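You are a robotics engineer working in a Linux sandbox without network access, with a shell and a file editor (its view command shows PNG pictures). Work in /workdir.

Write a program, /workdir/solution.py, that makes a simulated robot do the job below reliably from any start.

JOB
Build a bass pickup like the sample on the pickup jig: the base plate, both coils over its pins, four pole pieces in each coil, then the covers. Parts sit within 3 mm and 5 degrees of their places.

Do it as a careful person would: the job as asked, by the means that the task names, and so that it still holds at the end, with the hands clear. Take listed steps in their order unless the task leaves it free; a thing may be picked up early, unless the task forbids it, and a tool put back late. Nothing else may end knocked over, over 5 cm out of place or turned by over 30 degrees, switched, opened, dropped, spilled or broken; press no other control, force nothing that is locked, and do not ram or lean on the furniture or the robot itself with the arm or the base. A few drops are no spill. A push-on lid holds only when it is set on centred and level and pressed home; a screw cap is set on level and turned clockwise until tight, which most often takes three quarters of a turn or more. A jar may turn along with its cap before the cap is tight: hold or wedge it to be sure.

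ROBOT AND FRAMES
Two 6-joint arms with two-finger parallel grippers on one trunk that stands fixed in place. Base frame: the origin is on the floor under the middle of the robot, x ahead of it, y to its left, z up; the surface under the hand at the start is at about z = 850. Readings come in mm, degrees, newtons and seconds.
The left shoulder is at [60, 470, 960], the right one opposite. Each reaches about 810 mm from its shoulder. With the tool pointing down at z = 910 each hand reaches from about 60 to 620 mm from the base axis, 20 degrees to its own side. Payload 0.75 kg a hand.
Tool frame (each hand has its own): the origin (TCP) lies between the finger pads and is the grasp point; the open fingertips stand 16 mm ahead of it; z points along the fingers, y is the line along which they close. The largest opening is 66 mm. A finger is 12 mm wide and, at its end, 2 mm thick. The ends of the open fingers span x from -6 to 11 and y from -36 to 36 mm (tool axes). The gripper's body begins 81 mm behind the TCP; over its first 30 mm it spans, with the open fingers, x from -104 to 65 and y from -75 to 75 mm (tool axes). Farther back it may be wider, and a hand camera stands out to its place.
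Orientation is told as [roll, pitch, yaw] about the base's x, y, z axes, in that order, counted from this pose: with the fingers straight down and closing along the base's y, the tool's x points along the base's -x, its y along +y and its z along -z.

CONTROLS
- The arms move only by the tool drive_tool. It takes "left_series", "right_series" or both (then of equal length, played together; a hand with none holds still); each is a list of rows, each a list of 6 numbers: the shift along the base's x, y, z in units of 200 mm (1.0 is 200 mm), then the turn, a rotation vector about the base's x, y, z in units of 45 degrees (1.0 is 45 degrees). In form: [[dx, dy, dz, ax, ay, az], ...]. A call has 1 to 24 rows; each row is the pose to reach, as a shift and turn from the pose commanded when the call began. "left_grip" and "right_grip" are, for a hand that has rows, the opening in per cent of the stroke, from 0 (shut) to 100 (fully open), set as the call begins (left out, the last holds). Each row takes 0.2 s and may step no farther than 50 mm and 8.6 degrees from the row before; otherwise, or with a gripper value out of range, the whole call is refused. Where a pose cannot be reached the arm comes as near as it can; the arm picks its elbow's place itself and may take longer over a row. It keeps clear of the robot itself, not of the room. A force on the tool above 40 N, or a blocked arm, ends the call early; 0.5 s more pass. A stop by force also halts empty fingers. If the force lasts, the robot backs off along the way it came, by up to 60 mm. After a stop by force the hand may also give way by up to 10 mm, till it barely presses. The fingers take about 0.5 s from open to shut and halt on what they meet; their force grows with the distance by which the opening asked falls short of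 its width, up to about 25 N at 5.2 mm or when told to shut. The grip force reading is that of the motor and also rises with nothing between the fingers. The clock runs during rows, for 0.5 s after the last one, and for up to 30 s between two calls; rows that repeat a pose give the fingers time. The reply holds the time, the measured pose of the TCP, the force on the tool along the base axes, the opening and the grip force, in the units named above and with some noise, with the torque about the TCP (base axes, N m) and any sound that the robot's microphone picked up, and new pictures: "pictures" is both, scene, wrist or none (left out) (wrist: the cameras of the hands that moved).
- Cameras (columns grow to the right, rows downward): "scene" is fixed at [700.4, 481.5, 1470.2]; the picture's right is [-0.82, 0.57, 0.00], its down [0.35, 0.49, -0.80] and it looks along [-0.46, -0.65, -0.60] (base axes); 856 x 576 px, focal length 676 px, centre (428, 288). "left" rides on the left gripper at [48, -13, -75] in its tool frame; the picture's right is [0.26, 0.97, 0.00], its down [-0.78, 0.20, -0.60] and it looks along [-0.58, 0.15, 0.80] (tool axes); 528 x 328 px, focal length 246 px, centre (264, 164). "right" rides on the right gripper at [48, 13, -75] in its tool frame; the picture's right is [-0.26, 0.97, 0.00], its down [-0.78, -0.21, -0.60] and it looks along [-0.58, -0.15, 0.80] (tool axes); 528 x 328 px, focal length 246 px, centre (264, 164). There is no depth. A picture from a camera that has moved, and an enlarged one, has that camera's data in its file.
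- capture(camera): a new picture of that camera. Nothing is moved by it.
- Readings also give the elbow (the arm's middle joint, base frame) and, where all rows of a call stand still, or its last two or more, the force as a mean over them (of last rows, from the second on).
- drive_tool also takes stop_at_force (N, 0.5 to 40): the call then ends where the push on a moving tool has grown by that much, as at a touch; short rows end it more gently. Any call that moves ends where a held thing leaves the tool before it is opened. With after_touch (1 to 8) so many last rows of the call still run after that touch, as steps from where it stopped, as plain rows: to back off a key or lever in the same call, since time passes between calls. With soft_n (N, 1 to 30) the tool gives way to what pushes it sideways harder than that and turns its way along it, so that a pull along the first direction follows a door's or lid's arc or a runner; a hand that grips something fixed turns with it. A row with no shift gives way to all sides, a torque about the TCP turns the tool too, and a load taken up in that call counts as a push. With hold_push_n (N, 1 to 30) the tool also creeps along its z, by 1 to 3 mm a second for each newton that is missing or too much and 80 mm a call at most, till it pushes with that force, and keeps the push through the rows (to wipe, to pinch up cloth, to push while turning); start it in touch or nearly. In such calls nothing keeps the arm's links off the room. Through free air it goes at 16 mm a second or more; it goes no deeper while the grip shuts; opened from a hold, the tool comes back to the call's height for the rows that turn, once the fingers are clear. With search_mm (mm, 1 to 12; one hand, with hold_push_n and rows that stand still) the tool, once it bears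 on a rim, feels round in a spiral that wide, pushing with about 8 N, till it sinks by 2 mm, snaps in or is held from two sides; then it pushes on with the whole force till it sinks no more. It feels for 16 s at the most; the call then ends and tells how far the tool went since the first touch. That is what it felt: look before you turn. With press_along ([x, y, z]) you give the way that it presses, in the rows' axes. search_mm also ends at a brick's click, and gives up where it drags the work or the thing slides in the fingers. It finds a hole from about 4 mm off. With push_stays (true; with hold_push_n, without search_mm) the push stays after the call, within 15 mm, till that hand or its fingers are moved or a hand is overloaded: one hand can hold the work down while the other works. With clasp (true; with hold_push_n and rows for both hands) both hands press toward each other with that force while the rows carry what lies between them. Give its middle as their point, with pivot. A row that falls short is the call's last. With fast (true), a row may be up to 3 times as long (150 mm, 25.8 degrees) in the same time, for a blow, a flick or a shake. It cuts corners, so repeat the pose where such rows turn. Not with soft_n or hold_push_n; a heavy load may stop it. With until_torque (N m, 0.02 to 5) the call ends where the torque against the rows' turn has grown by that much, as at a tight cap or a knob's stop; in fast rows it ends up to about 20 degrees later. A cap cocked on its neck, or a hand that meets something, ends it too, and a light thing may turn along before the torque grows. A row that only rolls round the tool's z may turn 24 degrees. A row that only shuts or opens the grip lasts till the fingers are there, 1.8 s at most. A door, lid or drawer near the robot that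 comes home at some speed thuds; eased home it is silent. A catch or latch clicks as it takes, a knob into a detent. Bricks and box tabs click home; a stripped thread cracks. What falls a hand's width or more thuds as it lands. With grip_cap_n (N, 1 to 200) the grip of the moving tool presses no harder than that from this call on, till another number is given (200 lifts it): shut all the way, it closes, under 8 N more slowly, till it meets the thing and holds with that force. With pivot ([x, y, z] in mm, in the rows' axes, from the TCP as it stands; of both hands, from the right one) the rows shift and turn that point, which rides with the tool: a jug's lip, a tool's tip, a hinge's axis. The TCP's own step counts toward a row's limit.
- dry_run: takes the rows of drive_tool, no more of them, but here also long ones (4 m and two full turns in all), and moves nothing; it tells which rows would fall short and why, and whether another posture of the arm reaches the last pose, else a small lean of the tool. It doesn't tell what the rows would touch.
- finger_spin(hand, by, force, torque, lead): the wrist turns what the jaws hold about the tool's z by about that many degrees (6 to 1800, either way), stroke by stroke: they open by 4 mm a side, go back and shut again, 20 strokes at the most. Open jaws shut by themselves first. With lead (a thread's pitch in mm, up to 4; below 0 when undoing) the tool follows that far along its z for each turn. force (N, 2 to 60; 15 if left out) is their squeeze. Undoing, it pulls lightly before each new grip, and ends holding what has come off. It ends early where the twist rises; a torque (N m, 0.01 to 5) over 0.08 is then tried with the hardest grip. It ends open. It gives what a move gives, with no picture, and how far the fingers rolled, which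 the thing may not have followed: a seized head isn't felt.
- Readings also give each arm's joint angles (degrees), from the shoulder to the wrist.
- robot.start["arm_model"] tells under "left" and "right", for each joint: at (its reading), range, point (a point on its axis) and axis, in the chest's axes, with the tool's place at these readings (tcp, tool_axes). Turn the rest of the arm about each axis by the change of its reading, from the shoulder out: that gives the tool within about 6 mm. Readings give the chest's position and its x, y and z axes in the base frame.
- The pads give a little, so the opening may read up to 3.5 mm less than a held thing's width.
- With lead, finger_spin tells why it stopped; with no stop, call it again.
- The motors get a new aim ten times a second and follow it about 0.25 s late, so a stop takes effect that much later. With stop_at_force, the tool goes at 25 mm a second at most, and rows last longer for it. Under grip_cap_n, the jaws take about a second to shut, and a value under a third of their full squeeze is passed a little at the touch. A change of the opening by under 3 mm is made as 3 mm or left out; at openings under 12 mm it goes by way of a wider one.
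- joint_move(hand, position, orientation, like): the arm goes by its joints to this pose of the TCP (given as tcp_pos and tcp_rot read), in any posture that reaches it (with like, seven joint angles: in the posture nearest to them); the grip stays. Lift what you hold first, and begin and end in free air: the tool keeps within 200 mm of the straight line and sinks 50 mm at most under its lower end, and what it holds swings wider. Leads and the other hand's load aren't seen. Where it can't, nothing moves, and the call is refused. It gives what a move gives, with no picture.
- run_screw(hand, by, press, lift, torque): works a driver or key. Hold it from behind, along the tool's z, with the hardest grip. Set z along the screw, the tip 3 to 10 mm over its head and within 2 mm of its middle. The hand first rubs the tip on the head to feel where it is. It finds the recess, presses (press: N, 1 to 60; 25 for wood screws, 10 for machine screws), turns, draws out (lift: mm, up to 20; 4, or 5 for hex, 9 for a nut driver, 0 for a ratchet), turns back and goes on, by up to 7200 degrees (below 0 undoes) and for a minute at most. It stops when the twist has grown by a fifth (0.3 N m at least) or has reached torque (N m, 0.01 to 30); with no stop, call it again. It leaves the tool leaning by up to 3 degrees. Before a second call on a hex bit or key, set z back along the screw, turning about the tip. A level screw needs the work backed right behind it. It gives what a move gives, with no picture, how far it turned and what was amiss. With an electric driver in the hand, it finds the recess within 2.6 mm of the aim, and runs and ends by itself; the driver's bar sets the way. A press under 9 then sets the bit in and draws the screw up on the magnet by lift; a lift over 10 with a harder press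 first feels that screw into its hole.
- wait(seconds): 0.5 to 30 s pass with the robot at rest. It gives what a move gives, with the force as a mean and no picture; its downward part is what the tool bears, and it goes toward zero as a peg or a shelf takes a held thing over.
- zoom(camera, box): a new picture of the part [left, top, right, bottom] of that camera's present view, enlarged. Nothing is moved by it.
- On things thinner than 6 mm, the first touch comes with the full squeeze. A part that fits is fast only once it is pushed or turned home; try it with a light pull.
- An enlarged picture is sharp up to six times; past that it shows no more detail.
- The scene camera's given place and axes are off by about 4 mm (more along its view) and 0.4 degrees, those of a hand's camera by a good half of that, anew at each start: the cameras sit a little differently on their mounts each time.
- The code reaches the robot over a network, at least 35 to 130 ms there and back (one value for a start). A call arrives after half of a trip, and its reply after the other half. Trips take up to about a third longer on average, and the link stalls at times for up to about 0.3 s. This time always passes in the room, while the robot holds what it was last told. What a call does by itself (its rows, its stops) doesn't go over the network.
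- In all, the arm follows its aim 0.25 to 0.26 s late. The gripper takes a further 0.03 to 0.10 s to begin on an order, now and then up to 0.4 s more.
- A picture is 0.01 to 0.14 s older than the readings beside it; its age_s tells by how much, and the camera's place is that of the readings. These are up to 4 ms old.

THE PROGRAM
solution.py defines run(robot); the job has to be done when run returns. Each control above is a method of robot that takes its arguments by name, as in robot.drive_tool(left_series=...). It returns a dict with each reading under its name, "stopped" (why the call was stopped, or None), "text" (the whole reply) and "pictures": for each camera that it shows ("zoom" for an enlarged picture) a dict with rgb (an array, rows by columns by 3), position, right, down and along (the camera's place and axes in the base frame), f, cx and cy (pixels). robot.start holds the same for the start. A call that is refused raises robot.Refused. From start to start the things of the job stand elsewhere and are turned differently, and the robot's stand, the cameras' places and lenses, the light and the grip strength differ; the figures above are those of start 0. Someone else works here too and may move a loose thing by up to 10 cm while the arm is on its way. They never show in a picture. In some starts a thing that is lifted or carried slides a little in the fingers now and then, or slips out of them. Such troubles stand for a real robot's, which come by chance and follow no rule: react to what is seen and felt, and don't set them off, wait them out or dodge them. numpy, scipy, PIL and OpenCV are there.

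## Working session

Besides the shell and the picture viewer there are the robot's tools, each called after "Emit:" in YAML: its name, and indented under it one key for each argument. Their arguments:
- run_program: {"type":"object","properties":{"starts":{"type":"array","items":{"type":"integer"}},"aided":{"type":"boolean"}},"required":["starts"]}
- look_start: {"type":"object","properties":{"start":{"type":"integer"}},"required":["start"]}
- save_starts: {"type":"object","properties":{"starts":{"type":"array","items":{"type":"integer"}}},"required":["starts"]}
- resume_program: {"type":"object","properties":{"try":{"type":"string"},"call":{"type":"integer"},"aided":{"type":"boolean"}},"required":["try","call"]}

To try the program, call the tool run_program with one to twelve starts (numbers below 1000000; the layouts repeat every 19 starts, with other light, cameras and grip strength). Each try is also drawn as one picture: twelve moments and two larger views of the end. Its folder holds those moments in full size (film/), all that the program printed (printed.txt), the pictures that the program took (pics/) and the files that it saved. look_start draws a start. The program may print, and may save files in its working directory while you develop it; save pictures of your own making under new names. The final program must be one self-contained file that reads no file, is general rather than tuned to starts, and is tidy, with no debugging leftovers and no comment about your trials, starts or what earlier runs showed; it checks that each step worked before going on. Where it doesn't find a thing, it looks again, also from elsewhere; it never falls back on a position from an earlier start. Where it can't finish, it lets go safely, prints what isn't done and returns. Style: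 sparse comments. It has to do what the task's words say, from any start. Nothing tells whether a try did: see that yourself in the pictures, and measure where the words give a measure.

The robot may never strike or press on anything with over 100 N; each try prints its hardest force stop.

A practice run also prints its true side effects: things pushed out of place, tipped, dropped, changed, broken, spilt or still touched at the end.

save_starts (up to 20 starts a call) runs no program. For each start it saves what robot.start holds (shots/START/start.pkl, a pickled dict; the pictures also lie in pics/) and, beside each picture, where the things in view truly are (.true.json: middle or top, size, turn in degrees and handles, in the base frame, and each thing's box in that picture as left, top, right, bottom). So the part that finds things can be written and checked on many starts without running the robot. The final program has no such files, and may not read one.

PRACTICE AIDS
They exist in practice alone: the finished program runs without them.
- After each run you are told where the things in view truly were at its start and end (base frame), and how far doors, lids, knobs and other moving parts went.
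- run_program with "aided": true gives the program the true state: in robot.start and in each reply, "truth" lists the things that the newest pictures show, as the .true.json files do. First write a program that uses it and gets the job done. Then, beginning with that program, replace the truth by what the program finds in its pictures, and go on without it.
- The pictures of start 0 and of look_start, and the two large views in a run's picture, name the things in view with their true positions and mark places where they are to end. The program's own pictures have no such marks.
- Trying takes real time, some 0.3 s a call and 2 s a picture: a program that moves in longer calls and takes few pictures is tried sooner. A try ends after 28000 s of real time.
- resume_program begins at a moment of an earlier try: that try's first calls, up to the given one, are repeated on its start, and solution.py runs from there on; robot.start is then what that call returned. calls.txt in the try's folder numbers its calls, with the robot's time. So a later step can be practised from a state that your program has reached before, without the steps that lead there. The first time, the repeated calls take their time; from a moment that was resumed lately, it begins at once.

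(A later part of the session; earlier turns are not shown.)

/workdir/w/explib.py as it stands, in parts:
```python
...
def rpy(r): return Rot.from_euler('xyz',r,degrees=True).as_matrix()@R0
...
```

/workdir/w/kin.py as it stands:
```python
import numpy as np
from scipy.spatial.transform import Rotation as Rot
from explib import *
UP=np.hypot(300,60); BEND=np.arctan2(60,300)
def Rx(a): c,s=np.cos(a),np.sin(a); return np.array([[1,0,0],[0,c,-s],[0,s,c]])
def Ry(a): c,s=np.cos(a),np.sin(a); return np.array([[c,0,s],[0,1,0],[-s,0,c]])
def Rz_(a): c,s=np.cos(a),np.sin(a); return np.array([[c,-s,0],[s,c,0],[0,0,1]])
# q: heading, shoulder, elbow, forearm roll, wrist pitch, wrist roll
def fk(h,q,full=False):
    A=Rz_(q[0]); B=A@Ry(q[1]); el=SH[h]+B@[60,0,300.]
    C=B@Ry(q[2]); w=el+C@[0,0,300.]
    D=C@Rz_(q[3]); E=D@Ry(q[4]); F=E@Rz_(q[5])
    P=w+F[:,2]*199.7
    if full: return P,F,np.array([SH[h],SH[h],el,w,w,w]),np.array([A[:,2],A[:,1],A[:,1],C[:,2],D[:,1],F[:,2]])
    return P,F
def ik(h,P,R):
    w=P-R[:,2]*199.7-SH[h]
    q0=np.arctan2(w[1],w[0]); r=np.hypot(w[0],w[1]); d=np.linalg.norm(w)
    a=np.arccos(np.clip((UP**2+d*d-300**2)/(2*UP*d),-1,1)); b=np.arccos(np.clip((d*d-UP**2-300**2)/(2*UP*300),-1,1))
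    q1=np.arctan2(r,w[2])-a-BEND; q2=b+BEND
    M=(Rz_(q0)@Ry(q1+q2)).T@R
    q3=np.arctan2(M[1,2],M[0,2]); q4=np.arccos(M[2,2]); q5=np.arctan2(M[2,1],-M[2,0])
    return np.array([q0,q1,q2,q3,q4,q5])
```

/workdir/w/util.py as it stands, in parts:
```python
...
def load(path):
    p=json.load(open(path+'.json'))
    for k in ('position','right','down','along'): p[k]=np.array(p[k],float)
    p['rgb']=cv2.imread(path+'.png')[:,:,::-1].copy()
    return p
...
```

Emit:
run_program:
  starts: [0,9]
  aided: true

```text
start 0: the program ran to its end; ended at 93 s after 106 calls; force stops 0; side effects: bp coil0 is still touched; picture: runs/007_start0/film.png
truly, at the start (base frame, mm): base plate middle [358.0, -41.0, 867.0], turned -83.0 degrees; pickup coil middle [304.0, -284.0, 857.0], turned 56.0 degrees; pickup cover middle [458.0, -545.0, 858.0], turned -158.0 degrees; pole piece middle [419.0, 115.0, 859.0], turned -102.0 degrees; pole piece middle [499.0, 97.0, 859.0], turned -14.0 degrees; pole piece middle [422.0, -43.0, 859.0], turned -103.0 degrees; pole piece middle [455.0, -95.0, 867.0], turned -90.0 degrees; pickup coil middle [450.0, -431.0, 857.0], turned -26.0 degrees; pickup cover middle [536.0, -457.0, 858.0], turned -167.0 degrees; pole piece middle [319.0, 79.0, 859.0], turned 73.0 degrees; pole piece middle [454.0, 135.0, 859.0], turned -10.0 degrees; pole piece middle [492.0, 126.0, 859.0], turned 106.0 degrees; pole piece middle [495.0, -95.0, 867.0], turned -90.0 degrees; plate rest middle [358.0, -41.0, 856.0], turned -83.0 degrees; pole piece holder middle [475.0, -35.0, 857.0], turned -90.0 degrees; sample pickup middle [511.0, -250.0, 877.0], turned -90.0 degrees
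truly, at the end (base frame, mm): base plate middle [358.0, -41.0, 867.0], turned -83.0 degrees; pickup coil middle [306.0, -279.0, 861.0], turned 54.0 degrees; pickup cover middle [458.0, -545.0, 858.0], turned -158.0 degrees; pole piece middle [419.0, 115.0, 859.0], turned -102.0 degrees; pole piece middle [499.0, 97.0, 859.0], turned -14.0 degrees; pole piece middle [422.0, -43.0, 859.0], turned -103.0 degrees; pole piece middle [455.0, -95.0, 867.0], turned -90.0 degrees; pickup coil middle [450.0, -431.0, 857.0], turned -26.0 degrees; pickup cover middle [536.0, -457.0, 858.0], turned -167.0 degrees; pole piece middle [319.0, 79.0, 859.0], turned 73.0 degrees; pole piece middle [454.0, 135.0, 859.0], turned -10.0 degrees; pole piece middle [492.0, 126.0, 859.0], turned 106.0 degrees; pole piece middle [495.0, -95.0, 867.0], turned -90.0 degrees; sample pickup middle [511.0, -250.0, 877.0], turned -90.0 degrees; plate rest middle [358.0, -41.0, 856.0], turned -83.0 degrees; pole piece holder middle [475.0, -35.0, 857.0], turned -90.0 degrees
2.2 [381.0, -250.5, 933.2] [-6.8, -4.6, 90.1] [ 383. -250.  943.]
79.3
960 80.6 [305.1, -284.5, 954.0] [3.2, 1.9, -0.1] None
910 81.6 [303.9, -285.1, 910.0] [2.0, 0.7, 2.1] None
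890 82.5 [303.3, -285.1, 889.7] [-0.3, 0.1, 1.7] None
880 83.4 [303.4, -285.1, 879.7] [-0.3, 0.6, 2.0] None
875 84.3 [303.9, -284.7, 874.2] [0.6, -0.1, 2.7] None
870 85.1 [303.3, -285.1, 869.4] [0.0, 0.0, 2.9] None
866 86.1 [304.0, -284.8, 866.4] [-1.3, -1.9, 9.1] None
880 87.0 [299.8, -287.8, 870.3] [0.3, 0.3, -3.5] None
88.2 [299.5, -288.1, 871.3] 23.5 24.6
884 89.1 [299.9, -287.8, 874.1] [0.4, 0.9, -4.5] None 23.5
900 90.0 [299.9, -287.5, 890.0] [0.0, 0.4, -3.9] None 23.5
884 91.0 [303.0, -285.3, 883.3] [0.8, -0.4, 1.2] None 23.5
880 91.9 [303.1, -285.0, 879.2] [0.3, -0.1, 1.6] None 23.5
876 92.7 [303.4, -284.9, 874.8] [0.9, 0.7, 2.4] None 23.5

start 9: the program ran to its end; ended at 84 s after 106 calls; force stops 0; side effects: bp coil0 is still touched; picture: runs/007_start9/film.png
truly, at the start (base frame, mm): base plate middle [347.0, 160.0, 867.0], turned -92.0 degrees; pickup coil middle [337.0, -239.0, 857.0], turned -110.0 degrees; pickup cover middle [495.0, -349.0, 858.0], turned -2.0 degrees; pole piece middle [415.0, 203.0, 859.0], turned 34.0 degrees; pole piece middle [326.0, 280.0, 859.0], turned 175.0 degrees; pole piece middle [331.0, 333.0, 859.0], turned 84.0 degrees; pole piece middle [455.0, 105.0, 867.0], turned -90.0 degrees; pickup coil middle [544.0, -242.0, 857.0], turned -146.0 degrees; pickup cover middle [453.0, -195.0, 858.0], turned 83.0 degrees; pole piece middle [519.0, 164.0, 859.0], turned 103.0 degrees; pole piece middle [413.0, 141.0, 859.0], turned -96.0 degrees; pole piece middle [516.0, 301.0, 859.0], turned 125.0 degrees; pole piece middle [495.0, 105.0, 867.0], turned -90.0 degrees; plate rest middle [347.0, 160.0, 856.0], turned -92.0 degrees; sample pickup middle [511.0, -50.0, 877.0], turned -90.0 degrees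; pole piece holder middle [475.0, 165.0, 857.0], turned -90.0 degrees
truly, at the end (base frame, mm): base plate middle [347.0, 160.0, 867.0], turned -92.0 degrees; pickup coil middle [334.0, -233.0, 865.0], turned -107.0 degrees; pickup cover middle [495.0, -349.0, 858.0], turned -2.0 degrees; pole piece middle [415.0, 203.0, 859.0], turned 34.0 degrees; pole piece middle [326.0, 280.0, 859.0], turned 175.0 degrees; pole piece middle [331.0, 333.0, 859.0], turned 84.0 degrees; pole piece middle [455.0, 105.0, 867.0], turned -90.0 degrees; pickup coil middle [544.0, -242.0, 857.0], turned -146.0 degrees; pickup cover middle [453.0, -195.0, 858.0], turned 83.0 degrees; pole piece middle [519.0, 164.0, 859.0], turned 103.0 degrees; pole piece middle [413.0, 141.0, 859.0], turned -96.0 degrees; pole piece middle [516.0, 301.0, 859.0], turned 125.0 degrees; pole piece middle [495.0, 105.0, 867.0], turned -90.0 degrees; sample pickup middle [511.0, -50.0, 877.0], turned -90.0 degrees; plate rest middle [347.0, 160.0, 856.0], turned -92.0 degrees; nine-volt battery middle [635.0, -215.0, 874.0], turned -117.0 degrees
2.0 [381.1, -49.7, 939.7] [-5.8, -7.5, 90.3] [383. -50. 943.]
71.7
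960 73.1 [337.3, -238.4, 950.7] [4.4, 3.6, 0.0] None
910 74.0 [336.8, -239.2, 908.9] [-0.3, 0.3, 1.5] None
890 74.8 [336.6, -239.6, 889.5] [0.7, 0.9, 2.7] None
880 75.7 [336.6, -239.9, 879.1] [-0.2, 0.9, 1.8] None
875 76.4 [336.3, -239.9, 874.5] [0.7, 0.0, 1.5] None
870 77.2 [336.2, -240.3, 869.3] [0.4, 0.6, 2.9] None
866 78.0 [336.4, -240.3, 865.3] [-0.5, -1.3, 5.0] None
880 78.8 [332.3, -243.4, 867.8] [0.5, 1.0, -3.5] None
79.9 [332.7, -243.3, 868.5] 23.4 33.3
884 80.7 [332.7, -243.3, 870.6] [0.7, 0.3, -3.4] None 23.4
900 81.5 [333.0, -242.9, 887.3] [0.3, 0.3, -4.5] None 23.4
884 82.4 [336.3, -240.3, 882.9] [0.1, -0.8, 1.9] None 23.4
880 83.1 [336.6, -240.3, 878.7] [0.0, -0.4, 2.6] None 23.4
876 83.9 [336.6, -240.3, 875.0] [2.0, 0.2, 3.0] None 23.4
```

```bash
cd /workdir/w; head -c 1500 ../runs/007_start0/printed.txt; cat > fr3.py <<'E'
from kin import *
import pickle,cv2
np.set_printoptions(precision=2,suppress=True,linewidth=200)
im=np.full((2*400,6*300,3),255,np.uint8); row=0; h='right'
for run in ('007_start0','007_start9'):
    L=[d for d in pickle.load(open(f'../runs/{run}/log.pkl','rb')) if d['tag']=='s0']
    Q=np.degrees([ik(h,np.array(d[h+'_tcp_pos']),rpy(d[h+'_tcp_rot'])) for d in L])
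    C=np.degrees([ik(h,*d['cmd'][h]) for d in L])
    ask=C[1:]-Q[:-1]; lag=C[1:]-Q[1:]; mv=Q[1:]-Q[:-1]
    for j in range(6):
        o=np.array([j*300+150,row*400+200])
        for k in (-1,-.5,0,.5,1): cv2.line(im,(o[0]-145,int(o[1]-k*140)),(o[0]+145,int(o[1]-k*140)),(200,200,200),1)
        for k in (-1,0,1): cv2.line(im,(int(o[0]+k*85),o[1]-195),(int(o[0]+k*85),o[1]+195),(200,200,200),1)
        for a,l in zip(ask[:,j],lag[:,j]): cv2.circle(im,(int(o[0]+a*85),int(o[1]-l*140)),2,(0,0,255),-1)
    print(run,'+',[f'{lag[(mv[:,j]>.1),j].mean():.2f}/{lag[(mv[:,j]>.1),j].std():.2f}' for j in range(6)],'-',[f'{lag[(mv[:,j]<-.1),j].mean():.2f}/{lag[(mv[:,j]<-.1),j].std():.2f}' for j in range(6)])
    row+=1
cv2.imwrite('m0.png',im)
E
python3 fr3.py | tr -d "',"
```

```text
2.2 [381.0, -250.5, 933.2] [-6.8, -4.6, 90.1] [ 383. -250.  943.]
79.3
960 80.6 [305.1, -284.5, 954.0] [3.2, 1.9, -0.1] None
910 81.6 [303.9, -285.1, 910.0] [2.0, 0.7, 2.1] None
890 82.5 [303.3, -285.1, 889.7] [-0.3, 0.1, 1.7] None
880 83.4 [303.4, -285.1, 879.7] [-0.3, 0.6, 2.0] None
875 84.3 [303.9, -284.7, 874.2] [0.6, -0.1, 2.7] None
870 85.1 [303.3, -285.1, 869.4] [0.0, 0.0, 2.9] None
866 86.1 [304.0, -284.8, 866.4] [-1.3, -1.9, 9.1] None
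880 87.0 [299.8, -287.8, 870.3] [0.3, 0.3, -3.5] None
88.2 [299.5, -288.1, 871.3] 23.5 24.6
884 89.1 [299.9, -287.8, 874.1] [0.4, 0.9, -4.5] None 23.5
900 90.0 [299.9, -287.5, 890.0] [0.0, 0.4, -3.9] None 23.5
884 91.0 [303.0, -285.3, 883.3] [0.8, -0.4, 1.2] None 23.5
880 91.9 [303.1, -285.0, 879.2] [0.3, -0.1, 1.6] None 23.5
876 92.7 [303.4, -284.9, 874.8] [0.9, 0.7, 2.4] None 23.5
007_start0 + [0.12/0.10 -0.12/0.02 -0.12/0.17 0.18/0.17 0.10/0.16 0.10/0.20] - [-0.13/0.10 -1.21/0.24 -0.71/0.12 -0.10/0.16 -0.19/0.22 -0.14/0.21]
007_start9 + [0.17/0.09 -0.36/0.27 -0.40/0.39 0.14/0.13 0.05/0.19 0.12/0.17] - [-0.14/0.08 -0.96/0.33 -0.66/0.15 -0.08/0.14 -0.13/0.32 -0.09/0.17]
```

View /workdir/w/m0.png

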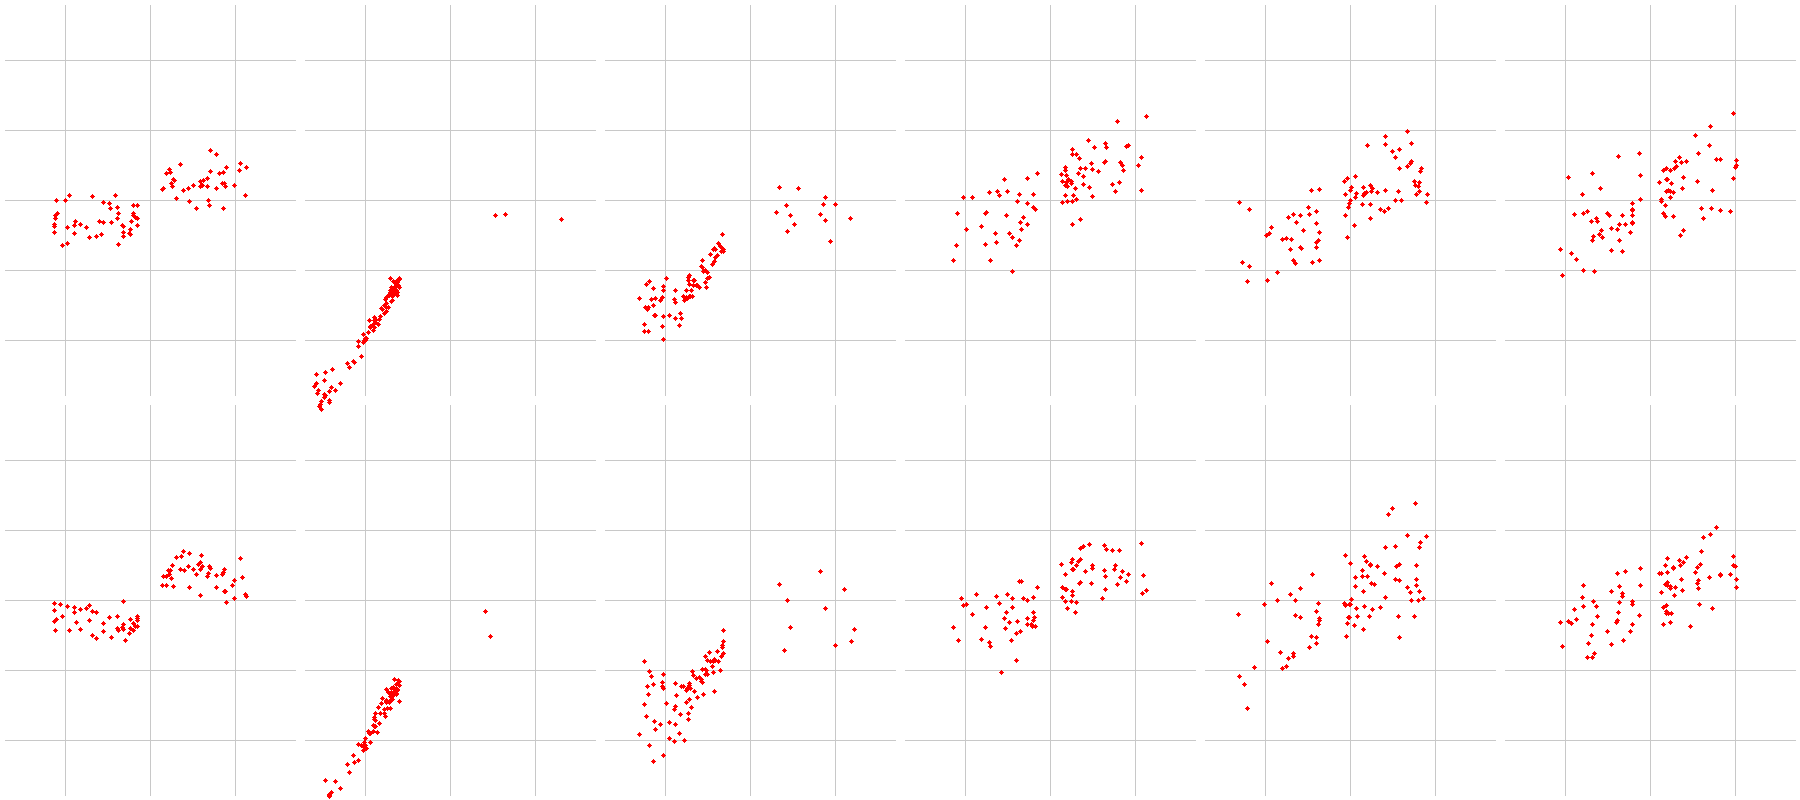

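```bash
cd /workdir/w; cat > fr4.py <<'E'
from kin import *
import pickle,cv2
np.set_printoptions(precision=2,suppress=True,linewidth=200)
h='right'
for run in ('007_start0',):
    L=[d for d in pickle.load(open(f'../runs/{run}/log.pkl','rb')) if d['tag']=='s0']
    Q=np.degrees([ik(h,np.array(d[h+'_tcp_pos']),rpy(d[h+'_tcp_rot'])) for d in L])
    C=np.degrees([ik(h,*d['cmd'][h]) for d in L])
    ask=C[1:]-Q[:-1]; lag=C[1:]-Q[1:]; mv=Q[1:]-Q[:-1]; dc=C[1:]-C[:-1]
    for i in range(30):
        a,b=L[i]['cmd'][h],L[i+1]['cmd'][h]
        print(round(L[i+1]['t']-L[i]['t'],1),round(np.linalg.norm(a[0]-b[0]),1),round(np.degrees(Rot.from_matrix(a[1]@b[1].T).magnitude()),2),ask[i],lag[i])
    for j in (0,3,4,5):
        A=np.c_[np.ones(len(mv)),np.sign(mv[:,j]),ask,dc]
        x=np.linalg.lstsq(A,lag[:,j],rcond=None)[0]; print(j,x,(lag[:,j]-A@x).std())
E
python3 fr4.py
```

```text
0.9 2.7 1.14 [-0.39 -0.67 -0.52  0.51  0.78  0.79] [-0.05 -0.69 -0.5   0.02  0.04  0.29]
0.8 9.4 2.13 [-0.23 -1.42 -0.88  0.92 -0.86 -0.36] [-0.25 -1.43 -0.64  0.39 -0.52 -0.17]
0.9 17.6 3.28 [ 0.9  -0.94  0.89 -0.34  0.32 -0.21] [ 0.23 -0.86  0.02 -0.21  0.05 -0.16]
0.9 11.3 1.6 [-0.38 -1.55 -0.77 -0.81  0.2   0.19] [-0.13 -1.36 -0.72 -0.19  0.06  0.15]
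0.8 4.0 0.79 [-0.17 -0.89 -0.66 -0.63 -0.7   1.01] [-0.12 -0.86 -0.58 -0.3  -0.35  0.28]
0.9 9.2 2.14 [ 0.71 -1.   -0.32  0.3   0.83 -0.8 ] [ 0.2  -1.   -0.35  0.08  0.2   0.04]
0.8 9.3 1.27 [-1.11 -0.89 -0.49  0.15 -0.58 -0.33] [-0.13 -0.84 -0.52  0.13 -0.11 -0.37]
0.9 5.7 1.73 [ 0.62 -0.74 -1.18 -1.08 -0.35 -0.2 ] [ 0.11 -0.8  -0.58 -0.09 -0.44 -0.08]
0.8 11.3 2.02 [-1.   -1.4  -1.02  0.15 -1.31 -0.59] [-0.01 -1.34 -1.   -0.01 -0.02  0.08]
0.9 6.5 2.03 [-0.89 -0.99 -1.02  0.4   0.9   0.58] [-0.18 -1.01 -0.65  0.16 -0.02  0.33]
0.8 12.3 2.71 [ 0.55 -0.75  0.35  0.14  0.8  -0.65] [-0.06 -0.77  0.09  0.18  0.1  -0.51]
0.9 12.9 1.95 [ 1.06 -0.71 -0.83  0.36 -0.92  0.13] [ 0.21 -0.68 -0.9   0.23 -0.2  -0.01]
0.9 3.4 0.99 [-0.2  -0.83 -0.74  1.08  0.54 -0.74] [-0.11 -0.86 -0.65  0.07  0.3  -0.09]
0.8 6.9 1.07 [ 1.07 -0.65 -0.69 -0.7  -0.69  0.98] [ 0.26 -0.63 -0.64 -0.43 -0.28  0.62]
0.9 11.7 1.55 [-1.08 -0.59 -1.02 -0.76 -1.21  0.25] [-0.09 -0.56 -0.62 -0.1  -0.58  0.06]
0.9 7.5 1.06 [ 0.29 -0.93 -1.16  0.26 -0.66  0.32] [ 0.14 -0.91 -0.71  0.36 -0.1   0.24]
0.8 15.3 2.18 [-1.1  -0.79  0.86  0.77  0.08 -0.11] [-0.   -0.78 -0.03  0.06  0.04  0.18]
0.9 15.0 1.98 [ 1.12 -1.54 -1.3  -0.26  0.4   0.39] [ 0.03 -1.48 -0.71 -0.03 -0.08 -0.22]
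0.8 3.2 0.33 [-0.15 -1.08 -0.66  0.26 -0.72 -0.38] [-0.13 -1.01 -0.58 -0.01 -0.13 -0.21]
0.9 11.8 1.56 [ 0.63 -0.65  0.45  0.2   0.02  0.27] [ 0.14 -0.67 -0.22  0.1   0.09 -0.12]
0.8 1.8 0.39 [ 0.15 -0.75 -0.5   0.22  0.57  0.18] [ 0.08 -0.7  -0.56  0.15  0.06 -0.12]
0.9 12.8 2.14 [-0.14 -0.77  1.   -0.91  0.15 -0.88] [-0.13 -0.81 -0.03  0.02 -0.03 -0.11]
0.9 6.4 1.46 [-0.31 -1.51 -0.35  0.42  0.24  0.7 ] [-0.23 -1.5  -0.33  0.22 -0.13  0.39]
0.8 6.4 1.78 [-0.45 -0.71 -0.38  0.18  0.67 -0.67] [-0.16 -0.56 -0.4   0.03  0.24 -0.29]
0.9 6.0 1.73 [-0.47 -1.13 -0.72  0.31  0.25  0.72] [-0.02 -1.16 -0.69  0.   -0.03  0.53]
0.8 8.2 1.59 [ 0.87 -1.47 -1.05  0.34  0.16 -0.22] [ 0.12 -1.4  -0.72  0.19  0.09 -0.23]
0.8 8.0 1.65 [-0.68 -0.7  -1.03  0.36 -1.18  0.29] [ 0.02 -0.66 -0.9  -0.14 -0.07  0.23]
0.9 2.5 0.41 [-0.15 -0.99 -0.87  0.19  0.41  0.16] [-0.18 -0.99 -0.85  0.23  0.39 -0.09]
0.9 7.1 1.14 [-0.75 -0.9  -0.46 -0.72 -0.66  0.28] [-0.2  -0.93 -0.39  0.06 -0.43  0.05]
0.8 11.0 2.07 [ 0.79 -1.42 -1.2   0.27  0.01 -0.95] [ 0.33 -1.44 -0.77 -0.18 -0.    0.16]
0 [ 0.06  0.05  0.04  0.08  0.    0.01 -0.02  0.    0.08 -0.06 -0.   -0.03 -0.    0.  ] 0.10052304021562314
3 [ 0.1  -0.06 -0.09  0.03  0.03  0.17 -0.04 -0.18  0.07 -0.04  0.02  0.19  0.03  0.16] 0.13510206636092126
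4 [-0.13 -0.07  0.1  -0.1  -0.04 -0.04  0.31 -0.1  -0.12  0.06  0.05  0.08  0.1   0.07] 0.14059968326881006
5 [ 0.02 -0.06 -0.09 -0.    0.05 -0.05 -0.06  0.37  0.04 -0.08 -0.08 -0.01  0.03  0.  ] 0.16616175640006528
```

```bash
cd /workdir; ls w runs; wc -l w/*.py solution.py
```

```text
runs:
002_start8
003_start0
003_start3
004_start10
004_start12
004_start4
004_start6
004_start7
005_start0
005_start9
006_start0
007_start0
007_start9

w:
003_start0.png
003_start3.png
cal1.pkl
cal1.py
cal2.pkl
cal2.py
cal3.py
dim_coil.png
dim_cover.png
dim_holder.png
dim_jig.png
dim_plate.png
dims.py
explib.py
fr.py
fr2.py
fr3.py
fr4.py
kin.py
m0.png
m1.png
m2.png
mont.py
util.py
vis0.py
   29 w/cal1.py
   27 w/cal2.py
   39 w/cal3.py
   57 w/dims.py
   47 w/explib.py
   22 w/fr.py
   18 w/fr2.py
   17 w/fr3.py
   15 w/fr4.py
   23 w/kin.py
   12 w/mont.py
   20 w/util.py
  101 w/vis0.py
  101 solution.py
  528 total
```

```bash
cd /workdir; cat w/vis0.py w/dims.py w/kin.py w/util.py w/mont.py
```

```text
import numpy as np, cv2
from scipy.spatial.transform import Rotation as Rot
def rv(v): return Rot.from_rotvec(v).as_matrix()
def pose(R=None,p=(0,0,0)):
    T=np.eye(4); T[:3,3]=p
    if R is not None: T[:3,:3]=R
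    return T
def flat(x,y,z,yaw): return pose(rv([0,0,np.radians(yaw)]),(x,y,z))
inv=np.linalg.inv
def ap(T,X): return np.asarray(X,float)@T[:3,:3].T+T[:3,3]
def campose(p):
    u,_,vt=np.linalg.svd(np.stack([p['right'],p['down'],p['along']],1))
    return pose(u@vt,p['position'])
def pix(p,Xc): return np.stack([p['cx']-.5+p['f']*Xc[...,0]/Xc[...,2],p['cy']-.5+p['f']*Xc[...,1]/Xc[...,2]],-1)
Z=np.array([0,0,1.])
def seg(a,b,n1,n2,step=2.,trim=1.,n=None):
    a=np.array(a,float);b=np.array(b,float);L=np.linalg.norm(b-a);t=(b-a)/L
    n=n or max(2,int(round(round(L)/step)))
    s=np.linspace(trim,L-trim,n)[:,None]
    return np.hstack([a+s*t,np.tile(np.r_[t,n1,n2],(n,1))])
def rect(c,l,w,z,n=None,**k):
    x,y=c; P=[(x-l/2,y-w/2,z),(x+l/2,y-w/2,z),(x+l/2,y+w/2,z),(x-l/2,y+w/2,z)]
    N=[(0,-1,0),(1,0,0),(0,1,0),(-1,0,0)]
    return P,N
def top(c,l,w,z,n=(20,8)):
    P,N=rect(c,l,w,z)
    return np.vstack([seg(P[i],P[(i+1)%4],Z,N[i],n=n[i%2]) for i in range(4)])
def foot(c,l,w,z,n=(20,8)):
    P,N=rect(c,l,w,z)
    return np.vstack([seg(P[i],P[(i+1)%4],N[i],N[i],n=n[i%2]) for i in range(4)])
def ring(c,r,z,n=16,side=False):
    a=np.arange(n)*2*np.pi/n; d=np.stack([np.cos(a),np.sin(a),0*a],1)
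    N=d if side else np.tile(Z,(n,1))
    return np.hstack([d*r+[c[0],c[1],z],np.cross(Z,d),N,N])
def profile(p,uv,nrm,R):
    s=np.arange(-R-1,R+2,dtype=np.float32)
    img=p.setdefault('soft',cv2.GaussianBlur(p['rgb'].astype(np.float32),(0,0),0.8)) if 'soft' not in p else p['soft']
    tan=np.stack([-nrm[:,1],nrm[:,0]],1); acc=0
    for k in (-1.5,0,1.5):
        g=(uv[:,None]+s[None,:,None]*nrm[:,None]+k*tan[:,None]).astype(np.float32)
        acc=acc+cv2.remap(img,g[...,0],g[...,1],cv2.INTER_LINEAR,borderMode=cv2.BORDER_REPLICATE)
    return np.linalg.norm(acc[:,2:]-acc[:,:-2],axis=2)/6
def measure(p,M,E,R,mask=None,thr=3.):
    X=ap(M,E[:,:3]); Rm=M[:3,:3]
    ok=(X[:,2]>20)&(np.minimum(np.sum(X*(E[:,6:9]@Rm.T),1),np.sum(X*(E[:,9:12]@Rm.T),1))<-0.1*np.linalg.norm(X,axis=1))
    uv=pix(p,X); t=pix(p,X+0.1*E[:,3:6]@Rm.T)-uv; t/=np.linalg.norm(t,axis=1,keepdims=True)+1e-9
    nrm=np.stack([t[:,1],-t[:,0]],1); H,W=p['rgb'].shape[:2]
    ok&=(uv[:,0]>3)&(uv[:,0]<W-4)&(uv[:,1]>3)&(uv[:,1]<H-4)
    if mask is not None: ok[ok]&=~mask[uv[ok,1].astype(int),uv[ok,0].astype(int)]
    idx=np.nonzero(ok)[0]
    if not len(idx): return idx,uv[idx],nrm[idx]
    g=profile(p,uv[idx],nrm[idx],R); s=np.arange(-R,R+1)
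    pk=np.zeros_like(g); pk[:,1:-1]=g[:,1:-1]*((g[:,1:-1]>=g[:,:-2])&(g[:,1:-1]>g[:,2:])&(g[:,1:-1]>thr))
    k=np.argmax(np.sqrt(pk)*np.exp(-0.5*(s/(0.7*R))**2),1); i=np.arange(len(k)); good=pk[i,k]>0
    k=np.clip(k,1,2*R-1); a,b,c=g[i,k-1],g[i,k],g[i,k+1]
    off=s[k]+0.5*(a-c)/np.minimum(a-2*b+c,-1e-6)
    idx=idx[good]
    return idx,uv[idx]+off[good,None]*nrm[idx],nrm[idx]
def twist(x): return pose(rv(x[3:]),x[:3])
def fit(p,M,E,radii=(12,8,5,3,3),prior=None,mask=None):
    M0=M
    for R in radii:
        idx,tgt,nrm=measure(p,M,E,R,mask)
        for it in range(4):
            X=ap(M,E[idx,:3]); r=np.sum((tgt-pix(p,X))*nrm,1)
            a=p['f']/X[:,2:]*np.c_[nrm,-np.sum(nrm*X[:,:2],1)/X[:,2]]@M[:3,:3]
            J=np.c_[a,np.cross(E[idx,:3],a)]
            w=1/(1+(r/(R*0.15))**2)**2
            H=J.T@(J*w[:,None]); b=J.T@(w*r)
            if prior is not None:
                D=inv(M0)@M; x=np.r_[D[:3,3],Rot.from_matrix(D[:3,:3]).as_rotvec()]
                H=H+np.diag(1/np.square(prior)); b=b-x/np.square(prior)
            M=M@twist(np.linalg.solve(H,b))
    return M,r,idx
def draw(p,M,E,scale=1,img=None,R=3,mask=None):
    im=cv2.resize(p['rgb'][:,:,::-1],None,fx=scale,fy=scale,interpolation=cv2.INTER_CUBIC) if img is None else img
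    idx,tgt,nrm=measure(p,M,E,R,mask)
    uv=pix(p,ap(M,E[:,:3])); r=np.full(len(E),9.); r[idx]=np.abs(np.sum((tgt-uv[idx])*nrm,1))
    for u,e in zip(uv,r):
        if np.abs(u).max()<3000: cv2.circle(im,tuple(int(v) for v in ((u+.5)*scale-.5)*16),16,(0,255,0) if e<0.7 else (0,0,255) if e<9 else (255,0,0),-1,cv2.LINE_AA,4)
    return im
def field(p,sig):
    img=cv2.GaussianBlur(p['rgb'].astype(np.float32),(0,0),sig)
    gx=cv2.Sobel(img,cv2.CV_32F,1,0)/8*sig; gy=cv2.Sobel(img,cv2.CV_32F,0,1)/8*sig
    c=(gx*gx-gy*gy).sum(2); s=2*(gx*gy).sum(2); m=(gx*gx+gy*gy).sum(2)
    n=m+cv2.GaussianBlur(m,(0,0),4*sig)+4
    return c/n,s/n
def search(p,C,T,E,span,yaws,step=1.,mask=None,keep=1):
    M=inv(C)@T; scale=p['f']/np.linalg.norm(M[:3,3])
    c,s=field(p,max(0.8,0.6*step*scale))
    if mask is not None: c=c*~mask; s=s*~mask
    g=np.arange(-span,span+.01,step); D=np.stack(np.meshgrid(g,g,[0]),-1).reshape(-1,3); out=[]
    for yaw in yaws:
        Ty=T@flat(0,0,0,yaw); M=inv(C)@Ty; X=ap(M,E[:,:3]); Rm=M[:3,:3]
        ok=np.minimum(np.sum(X*(E[:,6:9]@Rm.T),1),np.sum(X*(E[:,9:12]@Rm.T),1))<-0.1*np.linalg.norm(X,axis=1)
        X=X[ok]; t=pix(p,X+0.1*E[ok,3:6]@Rm.T)-pix(p,X); a=2*np.arctan2(t[:,1],t[:,0])
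        uv=pix(p,X[None]+(D@C[:3,:3])[:,None]).astype(np.float32)
        sc=-(cv2.remap(c,uv,None,cv2.INTER_LINEAR)@np.cos(a)+cv2.remap(s,uv,None,cv2.INTER_LINEAR)@np.sin(a))/len(a)
        k=np.argmax(sc); out.append((sc[k],pose(None,D[k])@Ty))
    out.sort(key=lambda o:-o[0])
    return out[0] if keep==1 else out[:keep]
from vis0 import *
from util import *
from scipy.optimize import least_squares
import sys
np.set_printoptions(precision=2,suppress=True,linewidth=200)
def jig(L=189,W=84,h=12,px=40.3,py=17.2,pl=80,pw=21,ph=18,sx=73,sy=25,sr=4,pinx=73,piny=17.2,pinr=2,pinz=25):
    E=[top((0,0),L,W,h,(40,18)),foot((0,0),L,W,0,(40,18))]
    for s in (1,-1):
        E+=[top((s*px,-s*py),pl,pw,ph,(20,6)),foot((s*px,-s*py),pl,pw,h,(20,6)),ring((s*sx,s*sy),sr,h,12),ring((s*pinx,-s*piny),pinr,pinz,12)]
    return np.vstack(E)
def plate(x0=-6,x1=80.3,y0=0.5,y1=33.8,t=2.5,hx=73,hy=17.2,hr=2.8,bx=16,by=10,p0=3,p1=57,py=17.2,pr=1.5,pz=5):
    E=[]
    for s in (1,-1):
        c=(s*(x0+x1)/2,-s*(y0+y1)/2)
        E+=[top(c,x1-x0,y1-y0,0,(30,12)),foot(c,x1-x0,y1-y0,-t,(30,12)),ring((s*hx,-s*hy),hr,0,16),ring((s*p0,-s*py),pr,pz,10),ring((s*p1,-s*py),pr,pz,10)]
        E+=[seg((s*bx,0,0),(s*bx,s*by,0),Z,(s,0,0),n=5),seg((s*7,s*by,0),(s*bx,s*by,0),Z,(0,s,0),n=5)]
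    return np.vstack(E)
def coil(L=62,W=24,h=14,pitch=12,r=4.4,px=27,pr=2,L2=62,W2=24):
    return np.vstack([top((0,0),L,W,h,(30,12)),foot((0,0),L2,W2,0,(30,12))]+[ring((k*pitch,0),r,h,24) for k in (-1.5,-.5,.5,1.5)]+[ring((k*px,0),pr,h,12) for k in (-1,1)])
def cover(L=68,W=30,h=17,pitch=12,r=5,L2=68,W2=30):
    return np.vstack([top((0,0),L,W,h,(30,12)),foot((0,0),L2,W2,0,(30,12))]+[ring((k*pitch,0),r,h,24) for k in (-1.5,-.5,.5,1.5)])
def holder(L=160,W=70,h=14,px=40,py=20,r=4.7):
    return np.vstack([top((0,0),L,W,h,(30,12)),foot((0,0),L,W,0,(30,12))]+[ring((k*px,j*py),r,h,16) for k in (-1.5,-.5,.5,1.5) for j in (-1,1)])
def rest(L=150,W=60,h=13): return np.vstack([top((0,0),L,W,h,(30,12)),foot((0,0),L,W,0,(30,12))])
if __name__=='__main__':
  import inspect
  for fn,tag,name,z,fix in ((coil,'pickup coil','pickup coil',850,{'pitch':12}),(cover,'pickup cover','pickup cover',850,{'pitch':12}),(plate,'plate','base plate',866,{}),(jig,'jig','sample pickup',850,{}),(holder,'holder','pole piece holder',850,{'px':40})):
    names=list(inspect.signature(fn).parameters); x0=np.array([v.default for v in inspect.signature(fn).parameters.values()],float)
    V=[]
    for r in (4,6,10,12,7):
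        tr=[t for t in json.load(open(f'../shots/{r}/pics/000_scene.true.json'))['things'] if t['name']==name]
        for d,f in pics(f'004_start{r}'):
            if d['tag']!=tag or 'zoom' not in f: continue
            p=load(f); C=campose(p); wr=p['f']<2000
            t=min(tr,key=lambda t:np.linalg.norm(proj(p,t['centre'])-np.array(p['rgb'].shape[1::-1])/2))
            T=flat(t['centre'][0]-(128 if tag=='jig' else 0),t['centre'][1],z,t['yaw'])
            sc,T=search(p,C,T,fn(),16,np.arange(-3,3.1,1),0.8)
            M,res,idx=fit(p,inv(C)@T,fn(),(8,6,4,3),prior=[10,10,10,.1,.1,.1] if wr else [10,10,2,.02,.02,.1])
            V.append([p,M,C,wr,t])
    x=x0.copy()
    for it in range(4):
        obs=[measure(v[0],v[1],fn(*x),4 if it<2 else 3) for v in V]
        def res(y):
            E=fn(*y[:len(x)]); out=[(y[:len(x)]-x0)*0.05]+[np.array([(y[names.index(k)]-v)*100 for k,v in fix.items()])]
            for i,(v,(idx,tg,n)) in enumerate(zip(V,obs)):
                M=v[1]@twist(y[len(x)+6*i:len(x)+6*i+6]); out.append(np.sum((tg-pix(v[0],ap(M,E[idx,:3])))*n,1))
                Tw=v[2]@M
                if not v[3]: out.append(np.r_[(Tw[2,3]-z)/4*.5,Tw[2,:2]/0.007*.5])
            return np.concatenate(out)
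        s=least_squares(res,np.r_[x,np.zeros(6*len(V))],loss='cauchy',f_scale=0.5,x_scale='jac',max_nfev=12)
        x=s.x[:len(x)]
        for i,v in enumerate(V): v[1]=v[1]@twist(s.x[len(x)+6*i:len(x)+6*i+6])
    print(tag,dict(zip(names,x.round(2).tolist())),np.median(np.abs(s.fun)).round(2))
    print('  z',np.array([(v[2]@v[1])[2,3] for v in V if not v[3]]))
    if tag=='jig':
        for v in V: Tw=v[2]@v[1]; print(Tw[:3,3]-v[4]['centre'],np.degrees(np.arctan2(Tw[1,0],Tw[0,0])))
    mont([cv2.resize(draw(v[0],v[1],fn(*x)),(856,576)) for v in V[:4]],f'dim_{fn.__name__}.png',2)
import numpy as np
from scipy.spatial.transform import Rotation as Rot
from explib import *
UP=np.hypot(300,60); BEND=np.arctan2(60,300)
def Rx(a): c,s=np.cos(a),np.sin(a); return np.array([[1,0,0],[0,c,-s],[0,s,c]])
def Ry(a): c,s=np.cos(a),np.sin(a); return np.array([[c,0,s],[0,1,0],[-s,0,c]])
def Rz_(a): c,s=np.cos(a),np.sin(a); return np.array([[c,-s,0],[s,c,0],[0,0,1]])
# q: heading, shoulder, elbow, forearm roll, wrist pitch, wrist roll
def fk(h,q,full=False):
    A=Rz_(q[0]); B=A@Ry(q[1]); el=SH[h]+B@[60,0,300.]
    C=B@Ry(q[2]); w=el+C@[0,0,300.]
    D=C@Rz_(q[3]); E=D@Ry(q[4]); F=E@Rz_(q[5])
    P=w+F[:,2]*199.7
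    if full: return P,F,np.array([SH[h],SH[h],el,w,w,w]),np.array([A[:,2],A[:,1],A[:,1],C[:,2],D[:,1],F[:,2]])
    return P,F
def ik(h,P,R):
    w=P-R[:,2]*199.7-SH[h]
    q0=np.arctan2(w[1],w[0]); r=np.hypot(w[0],w[1]); d=np.linalg.norm(w)
    a=np.arccos(np.clip((UP**2+d*d-300**2)/(2*UP*d),-1,1)); b=np.arccos(np.clip((d*d-UP**2-300**2)/(2*UP*300),-1,1))
    q1=np.arctan2(r,w[2])-a-BEND; q2=b+BEND
    M=(Rz_(q0)@Ry(q1+q2)).T@R
    q3=np.arctan2(M[1,2],M[0,2]); q4=np.arccos(M[2,2]); q5=np.arctan2(M[2,1],-M[2,0])
    return np.array([q0,q1,q2,q3,q4,q5])
import cv2,json,numpy as np,pickle
from mont import mont
def load(path):
    p=json.load(open(path+'.json'))
    for k in ('position','right','down','along'): p[k]=np.array(p[k],float)
    p['rgb']=cv2.imread(path+'.png')[:,:,::-1].copy()
    return p
def proj(p,X):
    d=np.asarray(X,float)-p['position']; z=d@p['along']
    return np.stack([p['cx']+p['f']*(d@p['right'])/z,p['cy']+p['f']*(d@p['down'])/z],-1)
def back(p,uv,z):
    uv=np.asarray(uv,float)
    r=p['along']+((uv[...,0:1]-p['cx'])*p['right']+(uv[...,1:2]-p['cy'])*p['down'])/p['f']
    return p['position']+r*((z-p['position'][2])/r[...,2:3])
import glob
def pics(run):
    L=[d for d in pickle.load(open(f'/workdir/runs/{run}/log.pkl','rb')) if d['cams']]
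    F=sorted(f[:-5] for f in glob.glob(f'/workdir/runs/{run}/pics/*.json') if not f.split('/')[-1].startswith('000') and 'true' not in f)
    assert len(L)==len(F),(len(L),len(F))
    return list(zip(L,F))
import cv2,numpy as np,sys
def mont(files,out,cols=2,scale=1.0,labels=None):
    ims=[cv2.imread(f) if isinstance(f,str) else f for f in files]
    ims=[cv2.resize(i,None,fx=scale,fy=scale,interpolation=cv2.INTER_AREA if scale<1 else cv2.INTER_CUBIC) for i in ims]
    h=max(i.shape[0] for i in ims);w=max(i.shape[1] for i in ims)
    rows=(len(ims)+cols-1)//cols
    M=np.zeros((rows*h,cols*w,3),np.uint8)
    for k,i in enumerate(ims):
        i=i.copy()
        if labels: cv2.putText(i,str(labels[k]),(5,20),0,0.6,(0,0,255),2)
        M[k//cols*h:k//cols*h+i.shape[0],k%cols*w:k%cols*w+i.shape[1]]=i
    cv2.imwrite(out,M)
```

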